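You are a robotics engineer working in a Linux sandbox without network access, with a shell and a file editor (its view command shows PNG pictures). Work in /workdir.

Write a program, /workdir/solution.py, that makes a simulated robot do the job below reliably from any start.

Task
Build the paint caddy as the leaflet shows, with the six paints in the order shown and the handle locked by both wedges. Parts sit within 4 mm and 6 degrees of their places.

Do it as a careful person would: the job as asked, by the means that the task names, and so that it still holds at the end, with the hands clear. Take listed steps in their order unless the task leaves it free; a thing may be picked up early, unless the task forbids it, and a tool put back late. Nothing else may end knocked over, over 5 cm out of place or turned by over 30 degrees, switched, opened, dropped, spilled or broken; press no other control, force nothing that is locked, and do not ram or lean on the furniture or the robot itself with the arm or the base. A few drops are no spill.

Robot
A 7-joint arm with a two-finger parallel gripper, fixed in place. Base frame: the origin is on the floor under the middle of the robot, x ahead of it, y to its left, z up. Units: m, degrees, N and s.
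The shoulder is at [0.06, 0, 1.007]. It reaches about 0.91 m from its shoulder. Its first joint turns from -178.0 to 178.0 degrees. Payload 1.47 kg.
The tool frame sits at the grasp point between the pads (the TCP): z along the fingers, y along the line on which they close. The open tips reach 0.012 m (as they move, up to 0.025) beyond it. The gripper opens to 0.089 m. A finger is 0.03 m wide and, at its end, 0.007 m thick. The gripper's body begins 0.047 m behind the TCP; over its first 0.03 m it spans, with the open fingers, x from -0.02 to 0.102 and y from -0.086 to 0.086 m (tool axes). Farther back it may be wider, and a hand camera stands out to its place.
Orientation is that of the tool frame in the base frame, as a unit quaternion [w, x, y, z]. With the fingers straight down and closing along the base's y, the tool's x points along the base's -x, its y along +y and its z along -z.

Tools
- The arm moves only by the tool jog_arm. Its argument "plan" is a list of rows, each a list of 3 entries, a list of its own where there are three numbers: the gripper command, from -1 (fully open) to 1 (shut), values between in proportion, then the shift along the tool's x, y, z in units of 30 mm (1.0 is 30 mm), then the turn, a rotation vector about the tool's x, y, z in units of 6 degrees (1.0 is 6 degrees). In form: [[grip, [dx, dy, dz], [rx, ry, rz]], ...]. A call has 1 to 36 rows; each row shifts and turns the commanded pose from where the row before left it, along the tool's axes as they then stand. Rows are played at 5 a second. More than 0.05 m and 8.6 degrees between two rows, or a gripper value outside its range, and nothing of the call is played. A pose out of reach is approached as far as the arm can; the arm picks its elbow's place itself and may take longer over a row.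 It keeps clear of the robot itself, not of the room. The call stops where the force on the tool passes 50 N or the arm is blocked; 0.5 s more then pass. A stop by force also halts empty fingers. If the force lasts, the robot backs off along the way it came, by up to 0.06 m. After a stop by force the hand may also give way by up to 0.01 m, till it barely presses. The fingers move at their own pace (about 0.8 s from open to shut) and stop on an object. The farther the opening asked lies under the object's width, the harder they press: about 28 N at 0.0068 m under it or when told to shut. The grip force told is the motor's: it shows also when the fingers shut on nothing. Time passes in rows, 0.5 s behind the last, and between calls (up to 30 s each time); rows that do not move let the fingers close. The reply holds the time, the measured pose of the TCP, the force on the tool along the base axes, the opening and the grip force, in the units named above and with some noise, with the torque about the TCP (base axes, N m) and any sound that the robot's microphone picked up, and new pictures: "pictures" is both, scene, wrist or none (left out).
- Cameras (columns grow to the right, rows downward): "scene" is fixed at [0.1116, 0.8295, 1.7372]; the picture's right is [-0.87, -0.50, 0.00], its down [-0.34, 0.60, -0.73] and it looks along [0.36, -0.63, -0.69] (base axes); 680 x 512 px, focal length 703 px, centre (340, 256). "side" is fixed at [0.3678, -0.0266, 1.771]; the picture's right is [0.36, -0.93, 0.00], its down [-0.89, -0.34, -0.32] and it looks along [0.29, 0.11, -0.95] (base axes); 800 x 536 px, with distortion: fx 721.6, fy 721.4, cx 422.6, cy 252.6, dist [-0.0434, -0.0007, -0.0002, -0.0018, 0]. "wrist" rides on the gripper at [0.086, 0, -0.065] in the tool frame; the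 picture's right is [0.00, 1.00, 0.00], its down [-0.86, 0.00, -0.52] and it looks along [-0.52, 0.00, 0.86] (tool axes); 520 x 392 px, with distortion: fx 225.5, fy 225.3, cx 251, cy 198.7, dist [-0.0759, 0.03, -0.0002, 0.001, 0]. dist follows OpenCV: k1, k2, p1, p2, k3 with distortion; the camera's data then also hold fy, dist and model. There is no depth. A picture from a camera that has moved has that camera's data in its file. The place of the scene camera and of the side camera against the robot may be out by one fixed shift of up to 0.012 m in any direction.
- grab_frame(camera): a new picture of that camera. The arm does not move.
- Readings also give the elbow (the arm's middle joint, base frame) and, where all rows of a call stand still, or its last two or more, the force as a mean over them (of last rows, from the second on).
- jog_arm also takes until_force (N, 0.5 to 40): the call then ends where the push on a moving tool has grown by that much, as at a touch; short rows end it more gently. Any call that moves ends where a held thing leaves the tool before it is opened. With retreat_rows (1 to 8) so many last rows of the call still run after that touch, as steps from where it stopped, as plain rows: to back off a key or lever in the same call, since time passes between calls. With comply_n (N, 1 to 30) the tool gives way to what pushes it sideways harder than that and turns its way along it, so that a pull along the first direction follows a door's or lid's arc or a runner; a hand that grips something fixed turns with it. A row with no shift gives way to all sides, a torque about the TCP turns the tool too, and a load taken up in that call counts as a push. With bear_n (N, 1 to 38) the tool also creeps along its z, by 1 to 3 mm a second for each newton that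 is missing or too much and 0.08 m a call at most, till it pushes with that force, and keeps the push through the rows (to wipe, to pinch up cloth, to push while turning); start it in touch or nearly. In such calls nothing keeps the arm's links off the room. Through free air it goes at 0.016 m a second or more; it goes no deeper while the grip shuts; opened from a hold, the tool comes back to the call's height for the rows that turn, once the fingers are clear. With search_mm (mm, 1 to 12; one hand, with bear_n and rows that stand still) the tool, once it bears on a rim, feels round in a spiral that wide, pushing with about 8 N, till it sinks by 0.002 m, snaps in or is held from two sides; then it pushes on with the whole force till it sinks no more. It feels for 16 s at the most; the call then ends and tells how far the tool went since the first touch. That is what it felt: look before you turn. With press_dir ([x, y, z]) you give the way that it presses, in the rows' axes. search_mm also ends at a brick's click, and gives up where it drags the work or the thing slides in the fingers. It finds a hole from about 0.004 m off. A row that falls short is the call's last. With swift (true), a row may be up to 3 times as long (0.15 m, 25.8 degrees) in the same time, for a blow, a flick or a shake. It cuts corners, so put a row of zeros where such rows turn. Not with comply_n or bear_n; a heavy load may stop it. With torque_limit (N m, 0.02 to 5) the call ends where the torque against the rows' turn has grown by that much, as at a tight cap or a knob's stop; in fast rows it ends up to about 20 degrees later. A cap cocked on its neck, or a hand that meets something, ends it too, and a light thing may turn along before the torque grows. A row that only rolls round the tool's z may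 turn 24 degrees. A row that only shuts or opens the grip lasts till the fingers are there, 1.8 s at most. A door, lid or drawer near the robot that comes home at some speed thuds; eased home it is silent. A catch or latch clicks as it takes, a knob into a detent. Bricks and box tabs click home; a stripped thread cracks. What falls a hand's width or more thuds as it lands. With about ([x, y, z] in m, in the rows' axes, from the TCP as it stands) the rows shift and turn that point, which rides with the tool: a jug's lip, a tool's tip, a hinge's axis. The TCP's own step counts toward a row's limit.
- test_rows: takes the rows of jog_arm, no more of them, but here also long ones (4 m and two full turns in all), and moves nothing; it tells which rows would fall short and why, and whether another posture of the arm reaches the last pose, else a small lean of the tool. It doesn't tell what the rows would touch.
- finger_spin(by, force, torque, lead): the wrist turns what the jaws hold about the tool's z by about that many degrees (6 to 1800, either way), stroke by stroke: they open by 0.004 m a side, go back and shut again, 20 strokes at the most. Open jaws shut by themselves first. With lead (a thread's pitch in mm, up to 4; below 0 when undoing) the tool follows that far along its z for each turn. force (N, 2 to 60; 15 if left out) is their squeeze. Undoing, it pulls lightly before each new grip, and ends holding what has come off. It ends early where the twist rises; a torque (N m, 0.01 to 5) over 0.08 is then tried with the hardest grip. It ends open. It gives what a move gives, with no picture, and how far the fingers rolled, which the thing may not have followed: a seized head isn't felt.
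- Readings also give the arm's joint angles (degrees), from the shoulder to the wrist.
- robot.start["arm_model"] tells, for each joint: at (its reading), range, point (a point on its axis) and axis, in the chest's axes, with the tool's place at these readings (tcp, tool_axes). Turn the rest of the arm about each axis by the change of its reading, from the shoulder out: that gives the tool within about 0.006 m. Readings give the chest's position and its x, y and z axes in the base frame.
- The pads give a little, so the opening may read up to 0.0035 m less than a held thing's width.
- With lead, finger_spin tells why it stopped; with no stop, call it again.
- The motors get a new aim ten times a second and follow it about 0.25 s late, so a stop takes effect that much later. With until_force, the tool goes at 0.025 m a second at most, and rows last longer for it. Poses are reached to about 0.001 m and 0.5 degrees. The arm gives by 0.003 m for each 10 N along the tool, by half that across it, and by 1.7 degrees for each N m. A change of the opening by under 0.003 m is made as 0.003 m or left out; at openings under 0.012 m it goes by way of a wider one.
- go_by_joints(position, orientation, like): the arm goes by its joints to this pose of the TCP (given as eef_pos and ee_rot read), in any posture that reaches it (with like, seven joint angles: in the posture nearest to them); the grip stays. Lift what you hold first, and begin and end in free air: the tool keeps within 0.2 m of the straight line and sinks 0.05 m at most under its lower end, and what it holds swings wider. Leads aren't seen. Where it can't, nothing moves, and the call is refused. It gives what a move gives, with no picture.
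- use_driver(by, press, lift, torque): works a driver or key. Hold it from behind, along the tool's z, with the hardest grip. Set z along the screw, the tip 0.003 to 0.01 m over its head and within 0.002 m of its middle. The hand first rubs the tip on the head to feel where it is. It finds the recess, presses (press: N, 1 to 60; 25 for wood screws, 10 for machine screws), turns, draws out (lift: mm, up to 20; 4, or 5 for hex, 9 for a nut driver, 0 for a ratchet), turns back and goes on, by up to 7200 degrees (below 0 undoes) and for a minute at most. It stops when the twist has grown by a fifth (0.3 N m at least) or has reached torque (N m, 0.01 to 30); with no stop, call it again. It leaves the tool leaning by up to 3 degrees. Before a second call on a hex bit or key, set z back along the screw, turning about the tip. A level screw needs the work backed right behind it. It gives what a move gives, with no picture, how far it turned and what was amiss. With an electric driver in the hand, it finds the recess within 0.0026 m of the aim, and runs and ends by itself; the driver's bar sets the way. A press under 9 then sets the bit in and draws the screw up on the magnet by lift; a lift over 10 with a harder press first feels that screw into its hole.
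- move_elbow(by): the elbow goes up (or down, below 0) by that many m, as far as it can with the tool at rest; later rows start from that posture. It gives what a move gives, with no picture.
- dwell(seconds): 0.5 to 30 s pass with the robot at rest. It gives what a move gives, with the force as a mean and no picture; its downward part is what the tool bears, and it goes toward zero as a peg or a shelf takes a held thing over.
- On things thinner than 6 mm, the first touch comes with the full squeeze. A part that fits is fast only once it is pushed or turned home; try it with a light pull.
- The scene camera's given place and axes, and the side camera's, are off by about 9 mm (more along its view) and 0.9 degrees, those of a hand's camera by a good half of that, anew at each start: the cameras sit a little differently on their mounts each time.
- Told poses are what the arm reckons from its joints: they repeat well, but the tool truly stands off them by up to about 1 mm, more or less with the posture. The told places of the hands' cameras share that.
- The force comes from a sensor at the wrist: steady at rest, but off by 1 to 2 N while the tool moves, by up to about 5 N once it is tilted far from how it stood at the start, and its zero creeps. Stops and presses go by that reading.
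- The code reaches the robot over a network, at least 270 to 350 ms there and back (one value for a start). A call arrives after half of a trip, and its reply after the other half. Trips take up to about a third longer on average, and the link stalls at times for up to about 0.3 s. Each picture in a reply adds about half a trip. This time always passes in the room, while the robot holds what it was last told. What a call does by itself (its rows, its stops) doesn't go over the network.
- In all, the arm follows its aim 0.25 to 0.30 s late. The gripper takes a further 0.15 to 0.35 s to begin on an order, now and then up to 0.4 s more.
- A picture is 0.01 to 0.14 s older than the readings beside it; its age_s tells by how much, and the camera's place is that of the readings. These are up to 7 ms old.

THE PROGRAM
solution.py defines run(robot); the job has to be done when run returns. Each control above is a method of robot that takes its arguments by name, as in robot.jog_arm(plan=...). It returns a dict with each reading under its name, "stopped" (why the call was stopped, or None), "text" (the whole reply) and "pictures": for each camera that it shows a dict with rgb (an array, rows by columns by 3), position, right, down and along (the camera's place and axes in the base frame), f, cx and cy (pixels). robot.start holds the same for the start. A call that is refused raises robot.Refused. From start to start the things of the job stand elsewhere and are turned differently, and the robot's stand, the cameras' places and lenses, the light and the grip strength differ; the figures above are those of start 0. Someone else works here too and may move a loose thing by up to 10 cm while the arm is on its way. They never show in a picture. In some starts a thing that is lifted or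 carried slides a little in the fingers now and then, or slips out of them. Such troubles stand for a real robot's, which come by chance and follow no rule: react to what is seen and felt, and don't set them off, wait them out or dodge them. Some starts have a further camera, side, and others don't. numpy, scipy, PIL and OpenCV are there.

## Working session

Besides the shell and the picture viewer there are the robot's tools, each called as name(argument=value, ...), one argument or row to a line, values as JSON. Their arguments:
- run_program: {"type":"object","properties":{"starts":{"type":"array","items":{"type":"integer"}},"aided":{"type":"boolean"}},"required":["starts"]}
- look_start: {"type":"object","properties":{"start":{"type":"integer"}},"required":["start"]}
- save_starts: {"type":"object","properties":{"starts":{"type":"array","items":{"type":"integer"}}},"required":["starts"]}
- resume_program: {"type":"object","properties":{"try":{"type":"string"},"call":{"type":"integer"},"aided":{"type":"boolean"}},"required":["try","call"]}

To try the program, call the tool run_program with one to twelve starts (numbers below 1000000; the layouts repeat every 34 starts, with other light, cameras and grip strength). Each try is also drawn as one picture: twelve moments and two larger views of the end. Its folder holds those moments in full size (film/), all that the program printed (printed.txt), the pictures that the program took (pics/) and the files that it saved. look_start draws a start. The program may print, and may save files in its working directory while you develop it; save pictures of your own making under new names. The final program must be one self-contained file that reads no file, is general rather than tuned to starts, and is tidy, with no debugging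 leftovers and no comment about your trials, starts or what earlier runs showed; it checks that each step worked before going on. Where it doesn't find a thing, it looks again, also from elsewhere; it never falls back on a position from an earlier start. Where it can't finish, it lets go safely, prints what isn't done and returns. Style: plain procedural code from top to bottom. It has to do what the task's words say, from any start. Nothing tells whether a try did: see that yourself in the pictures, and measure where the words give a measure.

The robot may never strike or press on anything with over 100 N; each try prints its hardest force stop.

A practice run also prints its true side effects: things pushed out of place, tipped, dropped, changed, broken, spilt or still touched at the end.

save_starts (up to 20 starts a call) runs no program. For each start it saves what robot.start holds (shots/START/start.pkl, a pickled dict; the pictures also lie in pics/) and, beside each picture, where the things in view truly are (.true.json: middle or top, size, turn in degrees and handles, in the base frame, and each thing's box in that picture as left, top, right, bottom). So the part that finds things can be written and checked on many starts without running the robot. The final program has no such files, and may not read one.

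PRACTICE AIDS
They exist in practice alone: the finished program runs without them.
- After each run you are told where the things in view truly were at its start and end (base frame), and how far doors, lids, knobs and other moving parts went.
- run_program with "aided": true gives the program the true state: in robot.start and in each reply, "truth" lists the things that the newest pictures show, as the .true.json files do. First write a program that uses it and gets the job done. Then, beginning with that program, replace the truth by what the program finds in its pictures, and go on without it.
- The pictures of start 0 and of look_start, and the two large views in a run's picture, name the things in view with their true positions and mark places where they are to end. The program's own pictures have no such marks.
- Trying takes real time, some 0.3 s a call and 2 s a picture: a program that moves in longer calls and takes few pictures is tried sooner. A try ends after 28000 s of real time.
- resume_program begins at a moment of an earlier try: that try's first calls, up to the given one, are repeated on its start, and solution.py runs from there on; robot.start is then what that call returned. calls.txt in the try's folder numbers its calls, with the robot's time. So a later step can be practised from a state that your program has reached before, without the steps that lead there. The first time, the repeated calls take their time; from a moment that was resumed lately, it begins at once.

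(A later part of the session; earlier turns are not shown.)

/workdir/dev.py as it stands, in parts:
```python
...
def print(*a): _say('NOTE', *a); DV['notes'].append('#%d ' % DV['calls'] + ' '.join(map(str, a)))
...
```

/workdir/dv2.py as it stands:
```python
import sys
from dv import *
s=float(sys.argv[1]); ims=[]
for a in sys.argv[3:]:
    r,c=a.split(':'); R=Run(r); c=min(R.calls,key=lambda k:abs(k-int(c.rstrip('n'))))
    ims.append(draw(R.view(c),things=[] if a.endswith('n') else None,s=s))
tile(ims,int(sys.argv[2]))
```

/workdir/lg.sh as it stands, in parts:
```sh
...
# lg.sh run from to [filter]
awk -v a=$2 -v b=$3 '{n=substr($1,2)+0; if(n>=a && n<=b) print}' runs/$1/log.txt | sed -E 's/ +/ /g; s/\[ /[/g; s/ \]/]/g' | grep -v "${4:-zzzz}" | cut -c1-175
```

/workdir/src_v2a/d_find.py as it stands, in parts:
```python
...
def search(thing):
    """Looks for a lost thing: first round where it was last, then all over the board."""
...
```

run_program(
  starts=[13,16,19,31,25,28,29,30,32,33,27,3],
  aided=true,
)

```text
start 13: the program ran to its end; ended at 795 s after 303 calls; force stops 0; side effects: none; picture: runs/023_start13/film.png
truly, at the start (base frame, m): caddy side middle [0.597, 0.365, 0.774], turned -90.0 degrees; caddy side middle [0.652, 0.365, 0.774], turned -90.0 degrees; caddy divider middle [0.707, 0.365, 0.774], turned -90.0 degrees; bottle deck middle [0.675, -0.145, 0.762], turned -90.0 degrees; sealed red paint middle [0.562, -0.215, 0.799], turned -82.0 degrees; sealed orange paint middle [0.492, -0.075, 0.799], turned -104.0 degrees; sealed yellow paint middle [0.562, -0.145, 0.799], turned -70.0 degrees; sealed green paint middle [0.492, -0.215, 0.799], turned -95.0 degrees; sealed blue paint middle [0.562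, -0.075, 0.799], turned -78.0 degrees; sealed purple paint middle [0.492, -0.145, 0.799], turned -108.0 degrees; caddy handle middle [0.502, 0.11, 0.765], turned -90.0 degrees; handle wedge middle [0.507, 0.325, 0.778], turned -90.0 degrees; handle wedge middle [0.507, 0.4, 0.778], turned -90.0 degrees; caddy base middle [0.642, 0.11, 0.836], turned -90.0 degrees; paint caddy work board middle [0.597, 0.11, 0.757], turned -90.0 degrees
truly, at the end (base frame, m): caddy side middle [0.596, 0.11, 0.783], turned -90.0 degrees; caddy side middle [0.689, 0.11, 0.783], turned -90.0 degrees; caddy divider middle [0.643, 0.111, 0.783], turned -90.0 degrees; bottle deck middle [0.642, 0.11, 0.812], turned -90.0 degrees; sealed red paint middle [0.562, -0.215, 0.799], turned -82.0 degrees; sealed orange paint middle [0.492, -0.075, 0.799], turned -104.0 degrees; sealed yellow paint middle [0.562, -0.145, 0.799], turned -70.0 degrees; sealed green paint middle [0.664, 0.164, 0.808], turned -96.0 degrees; sealed blue paint middle [0.544, -0.001, 0.766], turned 8.0 degrees; sealed purple paint middle [0.492, -0.145, 0.799], turned -108.0 degrees; caddy handle middle [0.502, 0.11, 0.765], turned -90.0 degrees; handle wedge middle [0.507, 0.325, 0.778], turned -90.0 degrees; handle wedge middle [0.507, 0.4, 0.778], turned -90.0 degrees; caddy base middle [0.642, 0.11, 0.836], turned -90.0 degrees; paint caddy work board middle [0.597, 0.11, 0.757], turned -90.0 degrees
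njected drop; #210 blue paint: injected drop; #225 blue paint: there is no way to stand it up; #238 blue paint: there is no way to stand it up; #251 blue paint: there is no way to stand it up; #264 blue paint: there is no way to stand it up; #277 blue paint: there is no way to stand it up; #290 blue paint: there is no way to stand it up; #303 blue paint: there is no way to stand it up; #303 Not done: blue paint, purple paint, red paint, orange paint, yellow paint, handle, left wedge, right wedge
left: ['blue paint', 'purple paint', 'red paint', 'orange paint', 'yellow paint', 'handle', 'left wedge', 'right wedge']

start 16: the program ran to its end; ended at 1141 s after 448 calls; force stops 0; side effects: none; picture: runs/023_start16/film.png
truly, at the start (base frame, m): caddy side middle [0.647, 0.315, 0.774], turned -90.0 degrees; caddy side middle [0.702, 0.315, 0.774], turned -90.0 degrees; caddy divider middle [0.757, 0.315, 0.774], turned -90.0 degrees; bottle deck middle [0.725, -0.195, 0.762], turned -90.0 degrees; sealed red paint middle [0.612, -0.265, 0.799], turned -82.0 degrees; sealed orange paint middle [0.542, -0.125, 0.799], turned -104.0 degrees; sealed yellow paint middle [0.612, -0.195, 0.799], turned -70.0 degrees; sealed green paint middle [0.542, -0.265, 0.799], turned -95.0 degrees; sealed blue paint middle [0.612, -0.125, 0.799], turned -78.0 degrees; sealed purple paint middle [0.542, -0.195, 0.799], turned -108.0 degrees; caddy handle middle [0.552, 0.06, 0.765], turned -90.0 degrees; handle wedge middle [0.557, 0.275, 0.778], turned -90.0 degrees; handle wedge middle [0.557, 0.35, 0.778], turned -90.0 degrees; paint caddy work board middle [0.647, 0.06, 0.757], turned -90.0 degrees; caddy base middle [0.692, 0.06, 0.836], turned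 -90.0 degrees
truly, at the end (base frame, m): caddy side middle [0.646, 0.059, 0.783], turned -90.0 degrees; caddy side middle [0.74, 0.059, 0.783], turned -90.0 degrees; caddy divider middle [0.693, 0.058, 0.783], turned -90.0 degrees; bottle deck middle [0.694, -0.133, 0.761], turned -91.0 degrees; sealed red paint middle [0.612, -0.265, 0.799], turned -82.0 degrees; sealed orange paint middle [0.542, -0.125, 0.799], turned -104.0 degrees; sealed yellow paint middle [0.612, -0.195, 0.799], turned -70.0 degrees; sealed green paint middle [0.542, -0.265, 0.799], turned -95.0 degrees; sealed blue paint middle [0.612, -0.125, 0.799], turned -78.0 degrees; sealed purple paint middle [0.542, -0.195, 0.799], turned -108.0 degrees; caddy handle middle [0.552, 0.06, 0.765], turned -90.0 degrees; handle wedge middle [0.557, 0.275, 0.778], turned -90.0 degrees; handle wedge middle [0.557, 0.35, 0.778], turned -90.0 degrees; caddy base middle [0.692, 0.059, 0.836], turned -90.0 degrees; paint caddy work board middle [0.647, 0.06, 0.757], turned -90.0 degrees; paint caddy leaflet middle [0.951, 0.004, 0.873], turned -97.0 degrees
 fingers; #218 divider: it slipped out of the fingers; #283 deck: injected drop; #305 deck: the hand does not get round it; #330 deck: the fingers have missed it; #352 deck: the hand does not get round it; #374 deck: the hand does not get round it; #399 deck: the fingers have missed it; #424 deck: the fingers have missed it; #446 deck: the hand does not get round it; #448 Not done: deck, green paint, blue paint, purple paint, red paint, orange paint, yellow paint, handle, left wedge, right wedge
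left: ['deck', 'green paint', 'blue paint', 'purple paint', 'red paint', 'orange paint', 'yellow paint', 'handle', 'left wedge', 'right wedge']

start 19: the program ran to its end; ended at 877 s after 352 calls; force stops 0; side effects: none; picture: runs/023_start19/film.png
truly, at the start (base frame, m): caddy side middle [0.647, 0.315, 0.774], turned -90.0 degrees; caddy side middle [0.702, 0.315, 0.774], turned -90.0 degrees; caddy divider middle [0.757, 0.315, 0.774], turned -90.0 degrees; bottle deck middle [0.725, -0.195, 0.762], turned -90.0 degrees; sealed red paint middle [0.612, -0.265, 0.799], turned -82.0 degrees; sealed orange paint middle [0.542, -0.125, 0.799], turned -104.0 degrees; sealed yellow paint middle [0.612, -0.195, 0.799], turned -70.0 degrees; sealed green paint middle [0.542, -0.265, 0.799], turned -95.0 degrees; sealed blue paint middle [0.612, -0.125, 0.799], turned -78.0 degrees; sealed purple paint middle [0.542, -0.195, 0.799], turned -108.0 degrees; caddy handle middle [0.552, 0.06, 0.765], turned -90.0 degrees; handle wedge middle [0.557, 0.275, 0.778], turned -90.0 degrees; handle wedge middle [0.557, 0.35, 0.778], turned -90.0 degrees
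truly, at the end (base frame, m): caddy side middle [0.645, 0.061, 0.783], turned -91.0 degrees; caddy side middle [0.74, 0.06, 0.783], turned -91.0 degrees; caddy divider middle [0.693, 0.061, 0.783], turned -90.0 degrees; bottle deck middle [0.695, 0.056, 0.844], turned -92.0 degrees; sealed red paint middle [0.612, -0.265, 0.799], turned -82.0 degrees; sealed orange paint middle [0.542, -0.125, 0.799], turned -104.0 degrees; sealed yellow paint middle [0.612, -0.195, 0.799], turned -70.0 degrees; sealed green paint middle [0.542, -0.265, 0.799], turned -95.0 degrees; sealed blue paint middle [0.612, -0.125, 0.799], turned -78.0 degrees; sealed purple paint middle [0.542, -0.195, 0.799], turned -108.0 degrees; caddy handle middle [0.552, 0.06, 0.765], turned -90.0 degrees; handle wedge middle [0.557, 0.275, 0.778], turned -90.0 degrees; handle wedge middle [0.557, 0.35, 0.778], turned -90.0 degrees; caddy base middle [0.693, 0.061, 0.836], turned -91.0 degrees; paint caddy work board middle [0.647, 0.06, 0.757], turned -90.0 degrees; paint caddy leaflet middle [0.931, 0.098, 0.873], turned -87.0 degrees
#56 back side: injected drop; #107 divider: injected drop; #175 deck: injected drop; #200 deck: the fingers have missed it; #225 deck: the fingers have missed it; #250 deck: the fingers have missed it; #275 deck: the fingers have missed it; #300 deck: the fingers have missed it; #325 deck: the fingers have missed it; #350 deck: the fingers have missed it; #352 Not done: deck, green paint, blue paint, purple paint, red paint, orange paint, yellow paint, handle, left wedge, right wedge
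left: ['deck', 'green paint', 'blue paint', 'purple paint', 'red paint', 'orange paint', 'yellow paint', 'handle', 'left wedge', 'right wedge']

start 31: the program ran to its end; ended at 1609 s after 607 calls; force stops 0; side effects: none; picture: runs/023_start31/film.png
truly, at the start (base frame, m): caddy side middle [0.547, 0.415, 0.774], turned -90.0 degrees; caddy side middle [0.602, 0.415, 0.774], turned -90.0 degrees; caddy divider middle [0.657, 0.415, 0.774], turned -90.0 degrees; bottle deck middle [0.625, -0.095, 0.762], turned -90.0 degrees; sealed red paint middle [0.512, -0.165, 0.799], turned -82.0 degrees; sealed orange paint middle [0.442, -0.025, 0.799], turned -104.0 degrees; sealed yellow paint middle [0.512, -0.095, 0.799], turned -70.0 degrees; sealed green paint middle [0.442, -0.165, 0.799], turned -95.0 degrees; sealed blue paint middle [0.512, -0.025, 0.799], turned -78.0 degrees; sealed purple paint middle [0.442, -0.095, 0.799], turned -108.0 degrees; caddy handle middle [0.452, 0.16, 0.765], turned -90.0 degrees; handle wedge middle [0.457, 0.375, 0.778], turned -90.0 degrees; handle wedge middle [0.457, 0.45, 0.778], turned -90.0 degrees; caddy base middle [0.592, 0.16, 0.836], turned -90.0 degrees; paint caddy work board middle [0.547, 0.16, 0.757], turned -90.0 degrees
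truly, at the end (base frame, m): caddy side middle [0.546, 0.159, 0.783], turned -90.0 degrees; caddy side middle [0.639, 0.16, 0.783], turned -90.0 degrees; caddy divider middle [0.593, 0.16, 0.783], turned -90.0 degrees; bottle deck middle [0.592, 0.16, 0.812], turned -90.0 degrees; sealed red paint middle [0.569, 0.214, 0.808], turned -84.0 degrees; sealed orange paint middle [0.57, 0.161, 0.808], turned -104.0 degrees; sealed yellow paint middle [0.569, 0.107, 0.808], turned -66.0 degrees; sealed green paint middle [0.616, 0.215, 0.808], turned -94.0 degrees; sealed blue paint middle [0.617, 0.161, 0.808], turned -78.0 degrees; sealed purple paint middle [0.615, 0.107, 0.808], turned -107.0 degrees; caddy handle middle [0.592, 0.161, 0.905], turned -90.0 degrees; handle wedge middle [0.592, 0.061, 0.914], turned -90.0 degrees; handle wedge middle [0.591, 0.26, 0.914], turned -90.0 degrees; caddy base middle [0.592, 0.16, 0.836], turned -90.0 degrees; paint caddy work board middle [0.547, 0.16, 0.757], turned -90.0 degrees; paint caddy leaflet middle [0.902, 0.227, 0.873], turned -110.0 degrees
#33 front side: injected drop; #108 divider: injected drop; #309 red paint: injected drop; #407 handle: injected drop; #429 handle: the hand does not get round it; #542 right wedge: injected drop; #607 The caddy is built.
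left: []

start 25: the program ran to its end; ended at 740 s after 278 calls; force stops 0; side effects: none; picture: runs/023_start25/film.png
truly, at the start (base frame, m): caddy side middle [0.597, 0.415, 0.774], turned -90.0 degrees; caddy side middle [0.652, 0.415, 0.774], turned -90.0 degrees; caddy divider middle [0.707, 0.415, 0.774], turned -90.0 degrees; bottle deck middle [0.675, -0.095, 0.762], turned -90.0 degrees; sealed red paint middle [0.562, -0.165, 0.799], turned -82.0 degrees; sealed orange paint middle [0.492, -0.025, 0.799], turned -104.0 degrees; sealed yellow paint middle [0.562, -0.095, 0.799], turned -70.0 degrees; sealed green paint middle [0.492, -0.165, 0.799], turned -95.0 degrees; sealed blue paint middle [0.562, -0.025, 0.799], turned -78.0 degrees; sealed purple paint middle [0.492, -0.095, 0.799], turned -108.0 degrees; caddy handle middle [0.502, 0.16, 0.765], turned -90.0 degrees; handle wedge middle [0.507, 0.375, 0.778], turned -90.0 degrees; handle wedge middle [0.507, 0.45, 0.778], turned -90.0 degrees
truly, at the end (base frame, m): caddy side middle [0.591, 0.16, 0.812], turned -90.0 degrees; caddy side middle [0.652, 0.415, 0.774], turned -90.0 degrees; caddy divider middle [0.707, 0.415, 0.774], turned -90.0 degrees; bottle deck middle [0.675, -0.095, 0.762], turned -90.0 degrees; sealed red paint middle [0.562, -0.165, 0.799], turned -82.0 degrees; sealed orange paint middle [0.492, -0.025, 0.799], turned -104.0 degrees; sealed yellow paint middle [0.562, -0.095, 0.799], turned -70.0 degrees; sealed green paint middle [0.492, -0.165, 0.799], turned -95.0 degrees; sealed blue paint middle [0.562, -0.025, 0.799], turned -78.0 degrees; sealed purple paint middle [0.492, -0.095, 0.799], turned -108.0 degrees; caddy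 handle middle [0.502, 0.16, 0.765], turned -90.0 degrees; handle wedge middle [0.507, 0.375, 0.778], turned -90.0 degrees; handle wedge middle [0.507, 0.45, 0.778], turned -90.0 degrees; caddy base middle [0.642, 0.16, 0.836], turned -90.0 degrees; paint caddy work board middle [0.597, 0.16, 0.757], turned -90.0 degrees
t side: injected drop; #113 front side: the fingers have missed it; #140 front side: the fingers have missed it; #167 front side: the fingers have missed it; #194 front side: the fingers have missed it; #221 front side: the fingers have missed it; #248 front side: the fingers have missed it; #275 front side: the fingers have missed it; #278 Not done: front side, back side, divider, deck, green paint, blue paint, purple paint, red paint, orange paint, yellow paint, handle, left wedge, right wedge
left: ['front side', 'back side', 'divider', 'deck', 'green paint', 'blue paint', 'purple paint', 'red paint', 'orange paint', 'yellow paint', 'handle', 'left wedge', 'right wedge']

start 28: the program ran to its end; ended at 685 s after 251 calls; force stops 0; side effects: none; picture: runs/023_start28/film.png
truly, at the start (base frame, m): caddy side middle [0.647, 0.215, 0.774], turned -90.0 degrees; caddy side middle [0.702, 0.215, 0.774], turned -90.0 degrees; caddy divider middle [0.757, 0.215, 0.774], turned -90.0 degrees; bottle deck middle [0.725, -0.295, 0.762], turned -90.0 degrees; sealed red paint middle [0.612, -0.365, 0.799], turned -82.0 degrees; sealed orange paint middle [0.542, -0.225, 0.799], turned -104.0 degrees; sealed yellow paint middle [0.612, -0.295, 0.799], turned -70.0 degrees; sealed green paint middle [0.542, -0.365, 0.799], turned -95.0 degrees; sealed blue paint middle [0.612, -0.225, 0.799], turned -78.0 degrees;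 sealed purple paint middle [0.542, -0.295, 0.799], turned -108.0 degrees; caddy handle middle [0.552, -0.04, 0.765], turned -90.0 degrees; handle wedge middle [0.557, 0.175, 0.778], turned -90.0 degrees; handle wedge middle [0.557, 0.25, 0.778], turned -90.0 degrees
truly, at the end (base frame, m): caddy side middle [0.646, -0.041, 0.783], turned -90.0 degrees; caddy side middle [0.74, -0.04, 0.783], turned -90.0 degrees; caddy divider middle [0.693, -0.04, 0.783], turned -90.0 degrees; bottle deck middle [0.683, -0.2, 0.822], turned -88.0 degrees; sealed red paint middle [0.612, -0.365, 0.799], turned -82.0 degrees; sealed orange paint middle [0.542, -0.225, 0.799], turned -104.0 degrees; sealed yellow paint middle [0.612, -0.295, 0.799], turned -70.0 degrees; sealed green paint middle [0.542, -0.365, 0.799], turned -95.0 degrees; sealed blue paint middle [0.612, -0.225, 0.799], turned -78.0 degrees; sealed purple paint middle [0.542, -0.295, 0.799], turned -108.0 degrees; caddy handle middle [0.552, -0.04, 0.765], turned -90.0 degrees; handle wedge middle [0.557, 0.175, 0.778], turned -90.0 degrees; handle wedge middle [0.557, 0.25, 0.778], turned -90.0 degrees; caddy base middle [0.692, -0.04, 0.836], turned -90.0 degrees; paint caddy work board middle [0.647, -0.04, 0.757], turned -90.0 degrees; paint caddy leaflet middle [0.99, -0.078, 0.873], turned -100.0 degrees
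#122 deck: injected drop; #137 deck: there is no way to stand it up; #162 deck: there is no way to stand it up; #175 deck: there is no way to stand it up; #188 deck: there is no way to stand it up; #201 deck: there is no way to stand it up; #226 deck: there is no way to stand it up; #251 deck: there is no way to stand it up; #251 Not done: deck, green paint, blue paint, purple paint, red paint, orange paint, yellow paint, handle, left wedge, right wedge
left: ['deck', 'green paint', 'blue paint', 'purple paint', 'red paint', 'orange paint', 'yellow paint', 'handle', 'left wedge', 'right wedge']

start 29: the program ran to its end; ended at 1716 s after 657 calls; force stops 0; side effects: none; picture: runs/023_start29/film.png
truly, at the start (base frame, m): caddy side middle [0.547, 0.265, 0.774], turned -90.0 degrees; caddy side middle [0.602, 0.265, 0.774], turned -90.0 degrees; caddy divider middle [0.657, 0.265, 0.774], turned -90.0 degrees; bottle deck middle [0.625, -0.245, 0.762], turned -90.0 degrees; sealed red paint middle [0.512, -0.315, 0.799], turned -82.0 degrees; sealed orange paint middle [0.442, -0.175, 0.799], turned -104.0 degrees; sealed yellow paint middle [0.512, -0.245, 0.799], turned -70.0 degrees; sealed green paint middle [0.442, -0.315, 0.799], turned -95.0 degrees; sealed blue paint middle [0.512, -0.175, 0.799], turned -78.0 degrees; sealed purple paint middle [0.442, -0.245, 0.799], turned -108.0 degrees; caddy handle middle [0.452, 0.01, 0.765], turned -90.0 degrees; handle wedge middle [0.457, 0.225, 0.778], turned -90.0 degrees; handle wedge middle [0.457, 0.3, 0.778], turned -90.0 degrees; caddy base middle [0.592, 0.01, 0.836], turned -90.0 degrees; paint caddy work board middle [0.547, 0.01, 0.757], turned -90.0 degrees
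truly, at the end (base frame, m): caddy side middle [0.544, 0.009, 0.783], turned -90.0 degrees; caddy side middle [0.639, 0.01, 0.783], turned -90.0 degrees; caddy divider middle [0.591, 0.009, 0.783], turned -90.0 degrees; bottle deck middle [0.592, 0.009, 0.812], turned -90.0 degrees; sealed red paint middle [0.568, 0.063, 0.808], turned -82.0 degrees; sealed orange paint middle [0.568, 0.008, 0.808], turned -100.0 degrees; sealed yellow paint middle [0.57, -0.044, 0.808], turned -69.0 degrees; sealed green paint middle [0.615, 0.065, 0.808], turned -91.0 degrees; sealed blue paint middle [0.615, 0.009, 0.808], turned -78.0 degrees; sealed purple paint middle [0.616, -0.045, 0.808], turned -108.0 degrees; caddy handle middle [0.591, 0.01, 0.905], turned -90.0 degrees; handle wedge middle [0.591, -0.089, 0.914], turned -90.0 degrees; handle wedge middle [0.59, 0.11, 0.914], turned -90.0 degrees; caddy base middle [0.591, 0.01, 0.836], turned -90.0 degrees; paint caddy work board middle [0.546, 0.01, 0.757], turned -90.0 degrees; paint caddy leaflet middle [0.853, -0.101, 0.873], turned -100.0 degrees
#32 front side: injected drop; #81 back side: injected drop; #137 back side: the fingers have missed it; #158 back side: it is not where it was; #228 divider: it met something on its way; #230 divider: it slipped out of the fingers; #320 green paint: injected drop; #445 orange paint: injected drop; #561 left wedge: the hand does not get round it; #610 right wedge: injected drop; #657 The caddy is built.
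left: []

start 30: the program ran to its end; ended at 1109 s after 417 calls; force stops 0; side effects: none; picture: runs/023_start30/film.png
truly, at the start (base frame, m): caddy side middle [0.647, 0.315, 0.774], turned -90.0 degrees; caddy side middle [0.702, 0.315, 0.774], turned -90.0 degrees; caddy divider middle [0.757, 0.315, 0.774], turned -90.0 degrees; bottle deck middle [0.725, -0.195, 0.762], turned -90.0 degrees; sealed red paint middle [0.612, -0.265, 0.799], turned -82.0 degrees; sealed orange paint middle [0.542, -0.125, 0.799], turned -104.0 degrees; sealed yellow paint middle [0.612, -0.195, 0.799], turned -70.0 degrees; sealed green paint middle [0.542, -0.265, 0.799], turned -95.0 degrees; sealed blue paint middle [0.612, -0.125, 0.799], turned -78.0 degrees; sealed purple paint middle [0.542, -0.195, 0.799], turned -108.0 degrees; caddy handle middle [0.552, 0.06, 0.765], turned -90.0 degrees; handle wedge middle [0.557, 0.275, 0.778], turned -90.0 degrees; handle wedge middle [0.557, 0.35, 0.778], turned -90.0 degrees; caddy base middle [0.692, 0.06, 0.836], turned -90.0 degrees; paint caddy work board middle [0.647, 0.06, 0.757], turned -90.0 degrees
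truly, at the end (base frame, m): caddy side middle [0.646, 0.06, 0.783], turned -90.0 degrees; caddy side middle [0.74, 0.06, 0.783], turned -90.0 degrees; caddy divider middle [0.693, 0.061, 0.783], turned -90.0 degrees; bottle deck middle [0.69, -0.117, 0.783], turned -92.0 degrees; sealed red paint middle [0.612, -0.265, 0.799], turned -82.0 degrees; sealed orange paint middle [0.542, -0.125, 0.799], turned -104.0 degrees; sealed yellow paint middle [0.611, -0.197, 0.799], turned -72.0 degrees; sealed green paint middle [0.542, -0.265, 0.799], turned -95.0 degrees; sealed blue paint middle [0.611, -0.125, 0.799], turned -79.0 degrees; sealed purple paint middle [0.542, -0.195, 0.799], turned -108.0 degrees; caddy handle middle [0.552, 0.06, 0.765], turned -90.0 degrees; handle wedge middle [0.557, 0.275, 0.778], turned -90.0 degrees; handle wedge middle [0.557, 0.35, 0.778], turned -90.0 degrees; caddy base middle [0.693, 0.061, 0.836], turned -90.0 degrees; paint caddy work board middle [0.647, 0.06, 0.757], turned -90.0 degrees
#32 front side: injected drop; #240 deck: injected drop; #265 deck: the fingers have missed it; #290 deck: the fingers have missed it; #315 deck: the fingers have missed it; #340 deck: the fingers have missed it; #365 deck: the fingers have missed it; #390 deck: the fingers have missed it; #415 deck: the fingers have missed it; #417 Not done: deck, green paint, blue paint, purple paint, red paint, orange paint, yellow paint, handle, left wedge, right wedge
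left: ['deck', 'green paint', 'blue paint', 'purple paint', 'red paint', 'orange paint', 'yellow paint', 'handle', 'left wedge', 'right wedge']

start 32: the program ran to its end; ended at 1580 s after 613 calls; force stops 0; side effects: none; picture: runs/023_start32/film.png
truly, at the start (base frame, m): caddy side middle [0.547, 0.365, 0.774], turned -90.0 degrees; caddy side middle [0.602, 0.365, 0.774], turned -90.0 degrees; caddy divider middle [0.657, 0.365, 0.774], turned -90.0 degrees; bottle deck middle [0.625, -0.145, 0.762], turned -90.0 degrees; sealed red paint middle [0.512, -0.215, 0.799], turned -82.0 degrees; sealed orange paint middle [0.442, -0.075, 0.799], turned -104.0 degrees; sealed yellow paint middle [0.512, -0.145, 0.799], turned -70.0 degrees; sealed green paint middle [0.442, -0.215, 0.799], turned -95.0 degrees; sealed blue paint middle [0.512, -0.075, 0.799], turned -78.0 degrees; sealed purple paint middle [0.442, -0.145, 0.799], turned -108.0 degrees; caddy handle middle [0.452, 0.11, 0.765], turned -90.0 degrees; handle wedge middle [0.457, 0.325, 0.778], turned -90.0 degrees; handle wedge middle [0.457, 0.4, 0.778], turned -90.0 degrees
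truly, at the end (base frame, m): caddy side middle [0.546, 0.109, 0.783], turned -90.0 degrees; caddy side middle [0.64, 0.11, 0.783], turned -90.0 degrees; caddy divider middle [0.592, 0.11, 0.783], turned -90.0 degrees; bottle deck middle [0.593, 0.11, 0.812], turned -90.0 degrees; sealed red paint middle [0.57, 0.164, 0.808], turned -82.0 degrees; sealed orange paint middle [0.57, 0.11, 0.808], turned -104.0 degrees; sealed yellow paint middle [0.571, 0.056, 0.808], turned 50.0 degrees; sealed green paint middle [0.617, 0.164, 0.808], turned -95.0 degrees; sealed blue paint middle [0.617, 0.11, 0.808], turned -78.0 degrees; sealed purple paint middle [0.616, 0.056, 0.808], turned -116.0 degrees; caddy handle middle [0.593, 0.11, 0.905], turned -89.0 degrees; handle wedge middle [0.594, 0.011, 0.914], turned -90.0 degrees; handle wedge middle [0.591, 0.21, 0.914], turned -90.0 degrees; caddy base middle [0.593, 0.11, 0.836], turned -90.0 degrees; paint caddy work board middle [0.547, 0.11, 0.757], turned -90.0 degrees; paint caddy leaflet middle [0.876, 0.046, 0.873], turned -72.0 degrees
#32 front side: injected drop; #107 divider: the hand does not get round it; #232 purple paint: injected drop; #345 yellow paint: injected drop; #433 handle: it is not where it was; #521 left wedge: injected drop; #569 right wedge: injected drop; #613 The caddy is built.
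left: []

start 33: the program ran to its end; ended at 1468 s after 533 calls; force stops 0; side effects: none; picture: runs/023_start33/film.png
truly, at the start (base frame, m): caddy side middle [0.547, 0.415, 0.774], turned -90.0 degrees; caddy side middle [0.602, 0.415, 0.774], turned -90.0 degrees; caddy divider middle [0.657, 0.415, 0.774], turned -90.0 degrees; bottle deck middle [0.625, -0.095, 0.762], turned -90.0 degrees; sealed red paint middle [0.512, -0.165, 0.799], turned -82.0 degrees; sealed orange paint middle [0.442, -0.025, 0.799], turned -104.0 degrees; sealed yellow paint middle [0.512, -0.095, 0.799], turned -70.0 degrees; sealed green paint middle [0.442, -0.165, 0.799], turned -95.0 degrees; sealed blue paint middle [0.512, -0.025, 0.799], turned -78.0 degrees; sealed purple paint middle [0.442, -0.095, 0.799], turned -108.0 degrees; caddy handle middle [0.452, 0.16, 0.765], turned -90.0 degrees; handle wedge middle [0.457, 0.375, 0.778], turned -90.0 degrees; handle wedge middle [0.457, 0.45, 0.778], turned -90.0 degrees; caddy base middle [0.592, 0.16, 0.836], turned -90.0 degrees; paint caddy work board middle [0.547, 0.16, 0.757], turned -90.0 degrees
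truly, at the end (base frame, m): caddy side middle [0.546, 0.161, 0.783], turned -90.0 degrees; caddy side middle [0.64, 0.162, 0.783], turned -90.0 degrees; caddy divider middle [0.593, 0.161, 0.783], turned -90.0 degrees; bottle deck middle [0.542, 0.062, 0.839], turned -165.0 degrees; sealed red paint middle [0.512, -0.165, 0.799], turned -82.0 degrees; sealed orange paint middle [0.442, -0.025, 0.799], turned -104.0 degrees; sealed yellow paint middle [0.512, -0.095, 0.799], turned -70.0 degrees; sealed green paint middle [0.442, -0.165, 0.799], turned -95.0 degrees; sealed blue paint middle [0.512, -0.025, 0.799], turned -77.0 degrees; sealed purple paint middle [0.442, -0.095, 0.799], turned -108.0 degrees; caddy handle middle [0.452, 0.16, 0.765], turned -90.0 degrees; handle wedge middle [0.457, 0.375, 0.778], turned -90.0 degrees; handle wedge middle [0.457, 0.45, 0.778], turned -90.0 degrees; caddy base middle [0.593, 0.161, 0.836], turned -90.0 degrees; paint caddy work board middle [0.547, 0.16, 0.757], turned -90.0 degrees
#57 back side: injected drop; #131 deck: injected drop; #194 deck: it is not to be seen; #255 deck: it is not to be seen; #316 deck: it is not to be seen; #348 deck: the hand does not get round it; #411 deck: it is not to be seen; #472 deck: it is not to be seen; #533 deck: it is not to be seen; #533 Not done: deck, green paint, blue paint, purple paint, red paint, orange paint, yellow paint, handle, left wedge, right wedge
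left: ['deck', 'green paint', 'blue paint', 'purple paint', 'red paint', 'orange paint', 'yellow paint', 'handle', 'left wedge', 'right wedge']

start 27: the program ran to its end; ended at 1898 s after 755 calls; force stops 0; side effects: none; picture: runs/023_start27/film.png
truly, at the start (base frame, m): caddy side middle [0.697, 0.265, 0.774], turned -90.0 degrees; caddy side middle [0.752, 0.265, 0.774], turned -90.0 degrees; caddy divider middle [0.807, 0.265, 0.774], turned -90.0 degrees; bottle deck middle [0.775, -0.245, 0.762], turned -90.0 degrees; sealed red paint middle [0.662, -0.315, 0.799], turned -82.0 degrees; sealed orange paint middle [0.592, -0.175, 0.799], turned -104.0 degrees; sealed yellow paint middle [0.662, -0.245, 0.799], turned -70.0 degrees; sealed green paint middle [0.592, -0.315, 0.799], turned -95.0 degrees; sealed blue paint middle [0.662, -0.175, 0.799], turned -78.0 degrees; sealed purple paint middle [0.592, -0.245, 0.799], turned -108.0 degrees; caddy handle middle [0.602, 0.01, 0.765], turned -90.0 degrees; handle wedge middle [0.607, 0.225, 0.778], turned -90.0 degrees; handle wedge middle [0.607, 0.3, 0.778], turned -90.0 degrees
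truly, at the end (base frame, m): caddy side middle [0.693, 0.009, 0.783], turned -90.0 degrees; caddy side middle [0.788, 0.009, 0.783], turned -90.0 degrees; caddy divider middle [0.74, 0.01, 0.783], turned -90.0 degrees; bottle deck middle [0.74, 0.01, 0.812], turned -90.0 degrees; sealed red paint middle [0.718, 0.065, 0.808], turned -82.0 degrees; sealed orange paint middle [0.717, 0.011, 0.808], turned -104.0 degrees; sealed yellow paint middle [0.715, -0.044, 0.808], turned -63.0 degrees; sealed green paint middle [0.765, 0.064, 0.808], turned -93.0 degrees; sealed blue paint middle [0.764, 0.009, 0.808], turned -78.0 degrees; sealed purple paint middle [0.762, -0.044, 0.808], turned -108.0 degrees; caddy handle middle [0.74, 0.009, 0.905], turned -90.0 degrees; handle wedge middle [0.739, -0.09, 0.914], turned -90.0 degrees; handle wedge middle [0.74, 0.108, 0.914], turned -90.0 degrees; caddy base middle [0.74, 0.01, 0.836], turned -90.0 degrees; paint caddy work board middle [0.696, 0.01, 0.757], turned -90.0 degrees; paint caddy leaflet middle [1.046, 0.015, 0.873], turned -93.0 degrees
#89 front side: it does not go in; #134 back side: injected drop; #215 back side: it does not go home; #257 divider: injected drop; #346 green paint: it slipped out of the fingers; #494 yellow paint: it slipped out of the fingers; #544 handle: injected drop; #640 left wedge: injected drop; #687 right wedge: injected drop; #712 right wedge: it slipped out of the fingers; #755 The caddy is built.
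left: []

start 3: the program ran to its end; ended at 1564 s after 607 calls; force stops 0; side effects: none; picture: runs/023_start3/film.png
truly, at the start (base frame, m): caddy side middle [0.597, 0.315, 0.774], turned -90.0 degrees; caddy side middle [0.652, 0.315, 0.774], turned -90.0 degrees; caddy divider middle [0.707, 0.315, 0.774], turned -90.0 degrees; bottle deck middle [0.675, -0.195, 0.762], turned -90.0 degrees; sealed red paint middle [0.562, -0.265, 0.799], turned -82.0 degrees; sealed orange paint middle [0.492, -0.125, 0.799], turned -104.0 degrees; sealed yellow paint middle [0.562, -0.195, 0.799], turned -70.0 degrees; sealed green paint middle [0.492, -0.265, 0.799], turned -95.0 degrees; sealed blue paint middle [0.562, -0.125, 0.799], turned -78.0 degrees; sealed purple paint middle [0.492, -0.195, 0.799], turned -108.0 degrees; caddy handle middle [0.502, 0.06, 0.765], turned -90.0 degrees; handle wedge middle [0.507, 0.275, 0.778], turned -90.0 degrees; handle wedge middle [0.507, 0.35, 0.778], turned -90.0 degrees; caddy base middle [0.642, 0.06, 0.836], turned -90.0 degrees; paint caddy work board middle [0.597, 0.06, 0.757], turned -90.0 degrees
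truly, at the end (base frame, m): caddy side middle [0.595, 0.061, 0.783], turned -90.0 degrees; caddy side middle [0.69, 0.061, 0.783], turned -90.0 degrees; caddy divider middle [0.643, 0.061, 0.783], turned -90.0 degrees; bottle deck middle [0.642, 0.061, 0.812], turned -90.0 degrees; sealed red paint middle [0.618, 0.114, 0.808], turned -82.0 degrees; sealed orange paint middle [0.619, 0.06, 0.808], turned -102.0 degrees; sealed yellow paint middle [0.618, 0.007, 0.808], turned -70.0 degrees; sealed green paint middle [0.665, 0.115, 0.808], turned -63.0 degrees; sealed blue paint middle [0.666, 0.062, 0.808], turned -78.0 degrees; sealed purple paint middle [0.667, 0.008, 0.808], turned -108.0 degrees; caddy handle middle [0.643, 0.06, 0.905], turned -90.0 degrees; handle wedge middle [0.642, -0.039, 0.914], turned -90.0 degrees; handle wedge middle [0.642, 0.16, 0.914], turned -90.0 degrees; caddy base middle [0.643, 0.061, 0.836], turned -90.0 degrees; paint caddy work board middle [0.597, 0.06, 0.757], turned -90.0 degrees; paint caddy leaflet middle [0.882, 0.02, 0.873], turned -96.0 degrees
#135 deck: injected drop; #161 deck: the fingers have missed it; #233 green paint: injected drop; #425 handle: it is not where it was; #452 handle: injected drop; #534 handle: it jams in the windows; #607 The caddy is built.
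left: []
```

```bash
cd /workdir && for s in 16 19 28 30 33; do echo == $s; awk '/===== deck/{f=1} f' runs/023_start$s/log.txt | sed -E 's/ +/ /g; s/\[ /[/g; s/ \]/]/g' | grep "INJECT\|SPOT\|SETTLED\|TAKE\|shut\|NOTE\|truth bottle\|move" | head -16 | cut -c1-170; done
```

```text
== 16
#270 t699 TAKE deck tool [0. 27. 15. 168.6 63.04 0.] w 49 66 slack 0.0 att [-0. 0. 40.99]
#278 t715 move ok [32.54 -226.52 25.19 -0.23 -0.12 40.94] err [0.33 -0.37 0.11 -0.25 0.03 0.05] F [-0.3, -0.2, 0.8] [0.04, -0.03, 0.01]
#281 t719 shut 48.6 25.3 [0.0, 0.0, 0.2]
#282 t730 move ok [0.28 -198.95 187.18 0.24 -0.01 -0.06] err [-0.39 0.99 -0.29 0.18 0.16 0.06] F [0.1, 0.0, -0.1] [0.01, 0.01, 0.01]
#282 t730 INJECT [0.28 -198.95 187.18 0.24 -0.01 -0.06]
#283 t732 move ok [0.73 -153.98 207.69 0.24 -0. 40.94] err [-0.26 1.25 0.01 0.22 0.05 0.06] F [0.1, 0.0, 0.5] [-0.01, 0.02, 0.01]
#283 t732 NOTE deck: injected drop
#288 t740 truth bottle deck [1.59 -190.96 12.59] -91.0 1
#298 t759 SPOT deck True 33s sup 0.96
#298 t759 SETTLED mid [1.86 -191.22 12.52] rot [0. 0. 179.18] slant 0 height 10.0
#298 t759 TAKE deck tool [23.69 27. 26.15 -0. -174. -0.] w 36 48 slack 0.0 att [-0.1 -6. -0.9]
#304 t786 move ok [-22.16 -218.61 35.69 -0.11 -5.85 -0.96] err [0.06 0.41 0.52 -0.07 -0.15 0.1] F [-0.2, -0.4, 0.1] [0.05, -0.03, 0.02]
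#305 t787 NOTE deck: the hand does not get round it
#320 t816 SPOT deck True 23s sup 0.97
#320 t816 SETTLED mid [1.84 -190.98 12.45] rot [0. 0. 179.17] slant 0 height 10.0
#320 t816 TAKE deck tool [23.5 27. 24.65 0. 180. 0.] w 36 48 slack 0.0 att [-0. 0. -0.89]
== 19
#161 t423 TAKE deck tool [0. 27. 15. 168.6 63.04 0.] w 49 66 slack 0.0 att [-0. 0. 40.98]
#169 t442 move ok [34.29 -227.1 25.19 -0.12 0.11 41.03] err [0.64 -0.74 -0.1 -0.07 -0.14 0.17] F [0.0, 0.0, 0.0] [-0.01, -0.01, 0.01]
#172 t447 shut 48.8 27.3 [-0.3, 0.0, 0.1]
#174 t466 move ok [-0.03 -22.68 193.53 0.12 0.14 0.29] err [-1.27 1.16 -0.58 0.18 -0.03 -0.29] F [0.1, 0.1, -0.3] [-0.01, -0.02, 0.01]
#174 t466 INJECT [-0.03 -22.68 193.53 0.12 0.14 0.29]
#175 t467 move ok [-0.31 22.31 208.17 0.11 0.23 41.29] err [-1.98 1.07 -0.08 0.18 -0.03 -0.29] F [-0.1, 0.0, 0.0] [-0.01, -0.04, 0.01]
#175 t467 NOTE deck: injected drop
#180 t475 truth bottle deck [4.19 -5.58 96.07] -92.0 20
#190 t493 SPOT deck True 12s sup 0.91
#190 t493 SETTLED mid [2.78 -5. 95.19] rot [0.7 31.26 175.68] slant 20 height None
#190 t493 TAKE deck tool [23.5 27. 19.65 0. 180. 0.] w 36 48 slack 0.0 att [-20.16 0.79 -1.73]
#196 t517 move ok [-21.14 -23.29 120.21 -20.28 0.54 -1.69] err [-0.09 -0.54 -0.25 -0.13 -0. 0.1] F [-0.3, 0.2, 0.0] [-0.02, -0.07, 0.03]
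#199 t522 shut 31.2 27.8 [0.5, 0.1, 0.1]
#200 t524 NOTE deck: the fingers have missed it
#215 t550 SPOT deck True 28s sup 0.93
#215 t550 SETTLED mid [2.52 -4.95 95.14] rot [0.83 31.29 175.64] slant 20 height None
== 28
#108 t300 TAKE deck tool [0. 27. 15. 168.6 63.04 0.] w 49 66 slack 0.0 att [-0. 0. 41.04]
#116 t315 move ok [31.73 -227.82 24.38 -0.01 -0.24 41.02] err [0.05 -0.24 0.49 -0.09 0.22 -0.2] F [-0.8, -0.9, -0.8] [0.13, -0.12, 0.0]
#119 t320 shut 48.7 27.1 [-0.8, -0.8, 0.0]
#121 t336 move ok [0.95 -101.97 192.64 0.07 0.43 0.01] err [1.03 0.87 0.32 0.34 -0.28 -0.02] F [-0.7, -0.8, -1.3] [0.12, -0.1, -0.01]
#121 t336 INJECT [0.95 -101.97 192.64 0.07 0.43 0.01]
#122 t337 move ok [0.81 -57.28 206.55 0.11 0.7 41.01] err [0.61 0.9 0.43 0.34 -0.28 -0.02] F [-0.6, -1.2, -0.7] [0.12, -0.1, -0.01]
#122 t337 NOTE deck: injected drop
#127 t345 truth bottle deck [-10.14 -160.36 73.47] -88.0 49
#137 t364 SPOT deck True 13s sup 0.74
#137 t364 SETTLED mid [-9.66 -160.22 73.26] rot [48.7 0.68 1.64] slant 49 height None
#137 t364 NOTE deck: there is no way to stand it up
#150 t400 SPOT deck False 17s 
#162 t432 SPOT deck True 30s sup 0.75
#162 t432 SETTLED mid [-9.7 -160.23 73.43] rot [-1.27 73.49 -162.45] slant 49 height None
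#162 t432 NOTE deck: there is no way to stand it up
#175 t469 SPOT deck True 10s sup 0.76
== 30
#227 t646 TAKE deck tool [0. 27. 15. 168.6 63.04 0.] w 49 66 slack 0.0 att [-0. -0. 41.01]
#235 t664 move ok [33.44 -228.49 25.02 0.01 0.12 41.18] err [-0.33 -0.19 0.25 0.05 -0.1 -0.17] F [1.3, -0.1, -0.6] [0.02, 0.19, 0.0]
#238 t669 shut 48.8 27.8 [0.8, 0.2, -0.5]
#239 t681 move ok [0.08 -180.48 193.7 0.04 0.03 -0.33] err [-0.94 -0.17 -0.72 0.05 0. 0.33] F [0.6, 0.4, -1.1] [-0.04, 0.09, -0.01]
#239 t681 INJECT [0.08 -180.48 193.7 0.04 0.03 -0.33]
#240 t683 move ok [0.03 -135.4 207.53 0.01 -0. 40.67] err [-0.95 -0.31 -0.22 0.01 0.11 0.33] F [0.6, 0.3, -0.5] [-0.05, 0.08, 0.0]
#240 t683 NOTE deck: injected drop
#245 t690 truth bottle deck [-2.85 -176.79 34.43] -92.0 19
#255 t710 SPOT deck True 35s sup 0.90
#255 t710 SETTLED mid [-2.97 -177.34 34.18] rot [0.61 -29.34 175.76] slant 19 height None
#255 t710 TAKE deck tool [23.5 27. 24.65 0. 180. 0.] w 36 48 slack 0.0 att [18.94 0.02 -2.04]
#261 t737 move ok [-26.9 -209.45 45.59 19.23 0.5 -1.86] err [0.3 0.41 0.67 0.19 0.07 0.1] F [0.3, 0.2, -0.5] [0.0, 0.04, 0.01]
#264 t741 shut 31.5 27.8 [0.8, 0.2, -0.3]
#265 t743 NOTE deck: the fingers have missed it
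#280 t772 SPOT deck True 29s sup 0.91
#280 t772 SETTLED mid [-3.02 -177.2 34.4] rot [0.46 -29.41 175.75] slant 19 height None
== 33
#118 t327 TAKE deck tool [0. 27. 15. 168.6 63.04 0.] w 49 66 slack 0.0 att [-0. -0. 40.96]
#126 t342 move ok [31.59 -227.97 24.37 0.12 0.11 40.57] err [0.17 0.19 0.45 0.15 -0.06 0.15] F [0.3, 0.0, 0.1] [0.0, 0.03, 0.0]
#129 t347 shut 48.9 24.5 [0.1, -0.2, 0.6]
#130 t360 move ok [-0.71 -146.63 192.32 0.08 0.07 0.3] err [0.19 -0.31 0.64 0.11 0. -0.3] F [0.2, -0.2, -0.6] [0.05, 0.02, -0.01]
#130 t360 INJECT [-0.71 -146.63 192.32 0.08 0.07 0.3]
#131 t362 move ok [-0.3 -103.12 207.67 -0.12 -0. 41.19] err [-0.65 1.09 -0.26 -0.11 -0.08 -0.19] F [-0.1, -3.4, 1.0] [-0.03, 0.07, 0.0]
#131 t362 NOTE deck: injected drop
#136 t372 truth bottle deck [-51.07 -97.46 90.37] -165.0 70
#146 t391 SPOT deck False 14s 
#158 t424 SPOT deck False 27s 
#170 t459 SPOT deck False 10s 
#182 t492 SPOT deck False 15s 
#194 t526 SPOT deck False 11s 
#194 t526 NOTE deck: it is not to be seen
#207 t561 SPOT deck False 24s 
#219 t597 SPOT deck False 19s 
```

```bash
cd /workdir && python dv2.py 1 3 023_start16:296 023_start19:188 023_start28:135 023_start30:253 023_start33:144 023_start33:140
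```

```text
(no output)
```

View /workdir/pics/a.png

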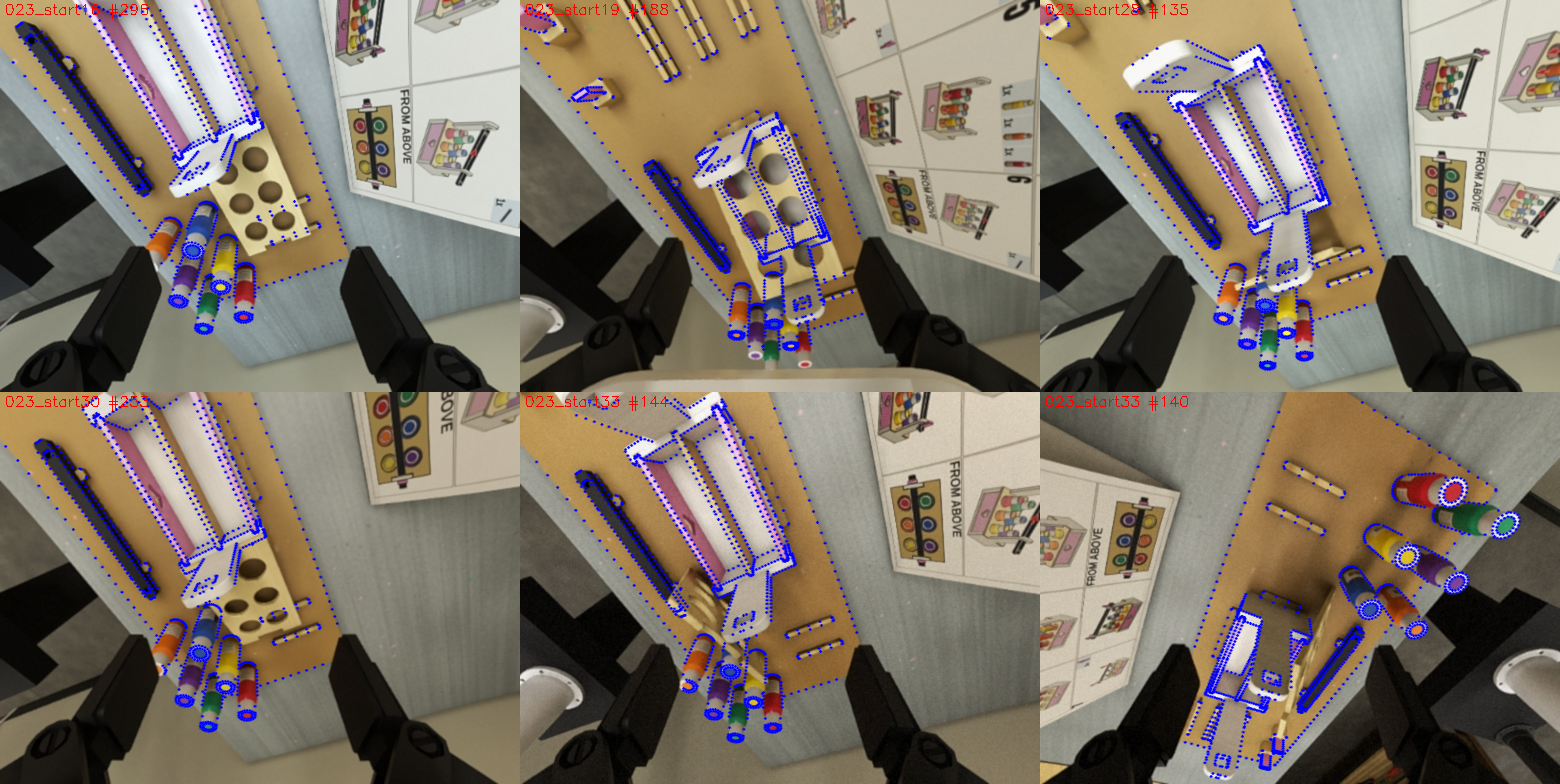

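```bash
cd /workdir && python - <<'E'
import glob,re,collections
n=collections.Counter(); ev=[]
for r in sorted(glob.glob('runs/*/log.txt')):
    cur='';last=None;k=0
    for l in open(r):
        l=re.sub(r' +',' ',l.strip())
        m=re.match(r'#(\d+) t(\d+)',l)
        if not m: continue
        if '=====' in l: cur=l.split('===== ')[1].split()[-1]
        if ' shut ' in l: last=(int(m[1]),int(m[2])); n[cur]+=1; seen=False
        if 'left the tool' in l and last: ev.append((r[5:-8],cur,'DROP',int(m[1])-last[0],int(m[2])-last[1],re.search(r'row \d+',l)[0] if 'row ' in l else ''))
        if 'SLID' in l and last and not seen: seen=True; ev.append((r[5:-8],cur,'slid',int(m[1])-last[0],int(m[2])-last[1],l[l.index('slid'):]))
print(n)
for e in ev: print(*e)
E
```

```text
Counter({'paint': 133, 'side': 94, 'deck': 58, 'divider': 56, 'wedge': 56, 'handle': 53})
019_start0 side slid 6 31 slid 2.3 turned 2.7 SLID
019_start0 wedge slid 57 112 slid 1.3 turned 2.8 SLID
019_start0 wedge slid 29 66 slid 3.0 turned 1.6 SLID
019_start2 deck slid 13 41 slid 0.9 turned 2.9 SLID
021_start2 side slid 3 19 slid 10.3 turned 1.3 SLID
021_start2 paint slid 3 18 slid 0.8 turned 3.8 SLID
021_start4 paint DROP 2 15 row 16
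022_start13 divider slid 3 21 slid 14.3 turned 0.4 SLID
022_start16 side DROP 1 4 row 9
022_start18 paint slid 4 27 slid 14.0 turned 0.2 SLID
022_start19 side DROP 3 26 row 10
022_start19 deck slid 3 20 slid 4.8 turned 0.5 SLID
022_start20 wedge DROP 3 25 row 16
022_start22 paint slid 3 17 slid 4.3 turned 0.0 SLID
022_start22 wedge DROP 2 16 row 20
022_start24 paint slid 3 18 slid 16.8 turned 0.0 SLID
022_start24 paint slid 4 27 slid 4.1 turned 0.0 SLID
022_start31 deck slid 3 21 slid 5.3 turned 0.4 SLID
022_start31 paint DROP 1 5 row 13
022_start7 side DROP 3 25 row 10
022_start9 paint DROP 2 18 row 24
022_start9 wedge DROP 2 11 row 1
023_start16 divider DROP 1 4 row 10
023_start16 divider DROP 1 4 row 10
023_start27 side slid 3 19 slid 10.5 turned 3.6 SLID
023_start27 side slid 2 11 slid 12.1 turned 0.1 SLID
023_start27 paint DROP 1 2 row 6
023_start27 paint DROP 1 2 row 5
023_start27 wedge DROP 1 6 row 25
023_start29 divider slid 3 7 slid 1.2 turned 2.7 SLID
023_start29 divider DROP 5 15 row 4
023_start29 deck slid 3 21 slid 5.8 turned 0.4 SLID
023_start33 side slid 3 18 slid 4.7 turned 0.5 SLID
```

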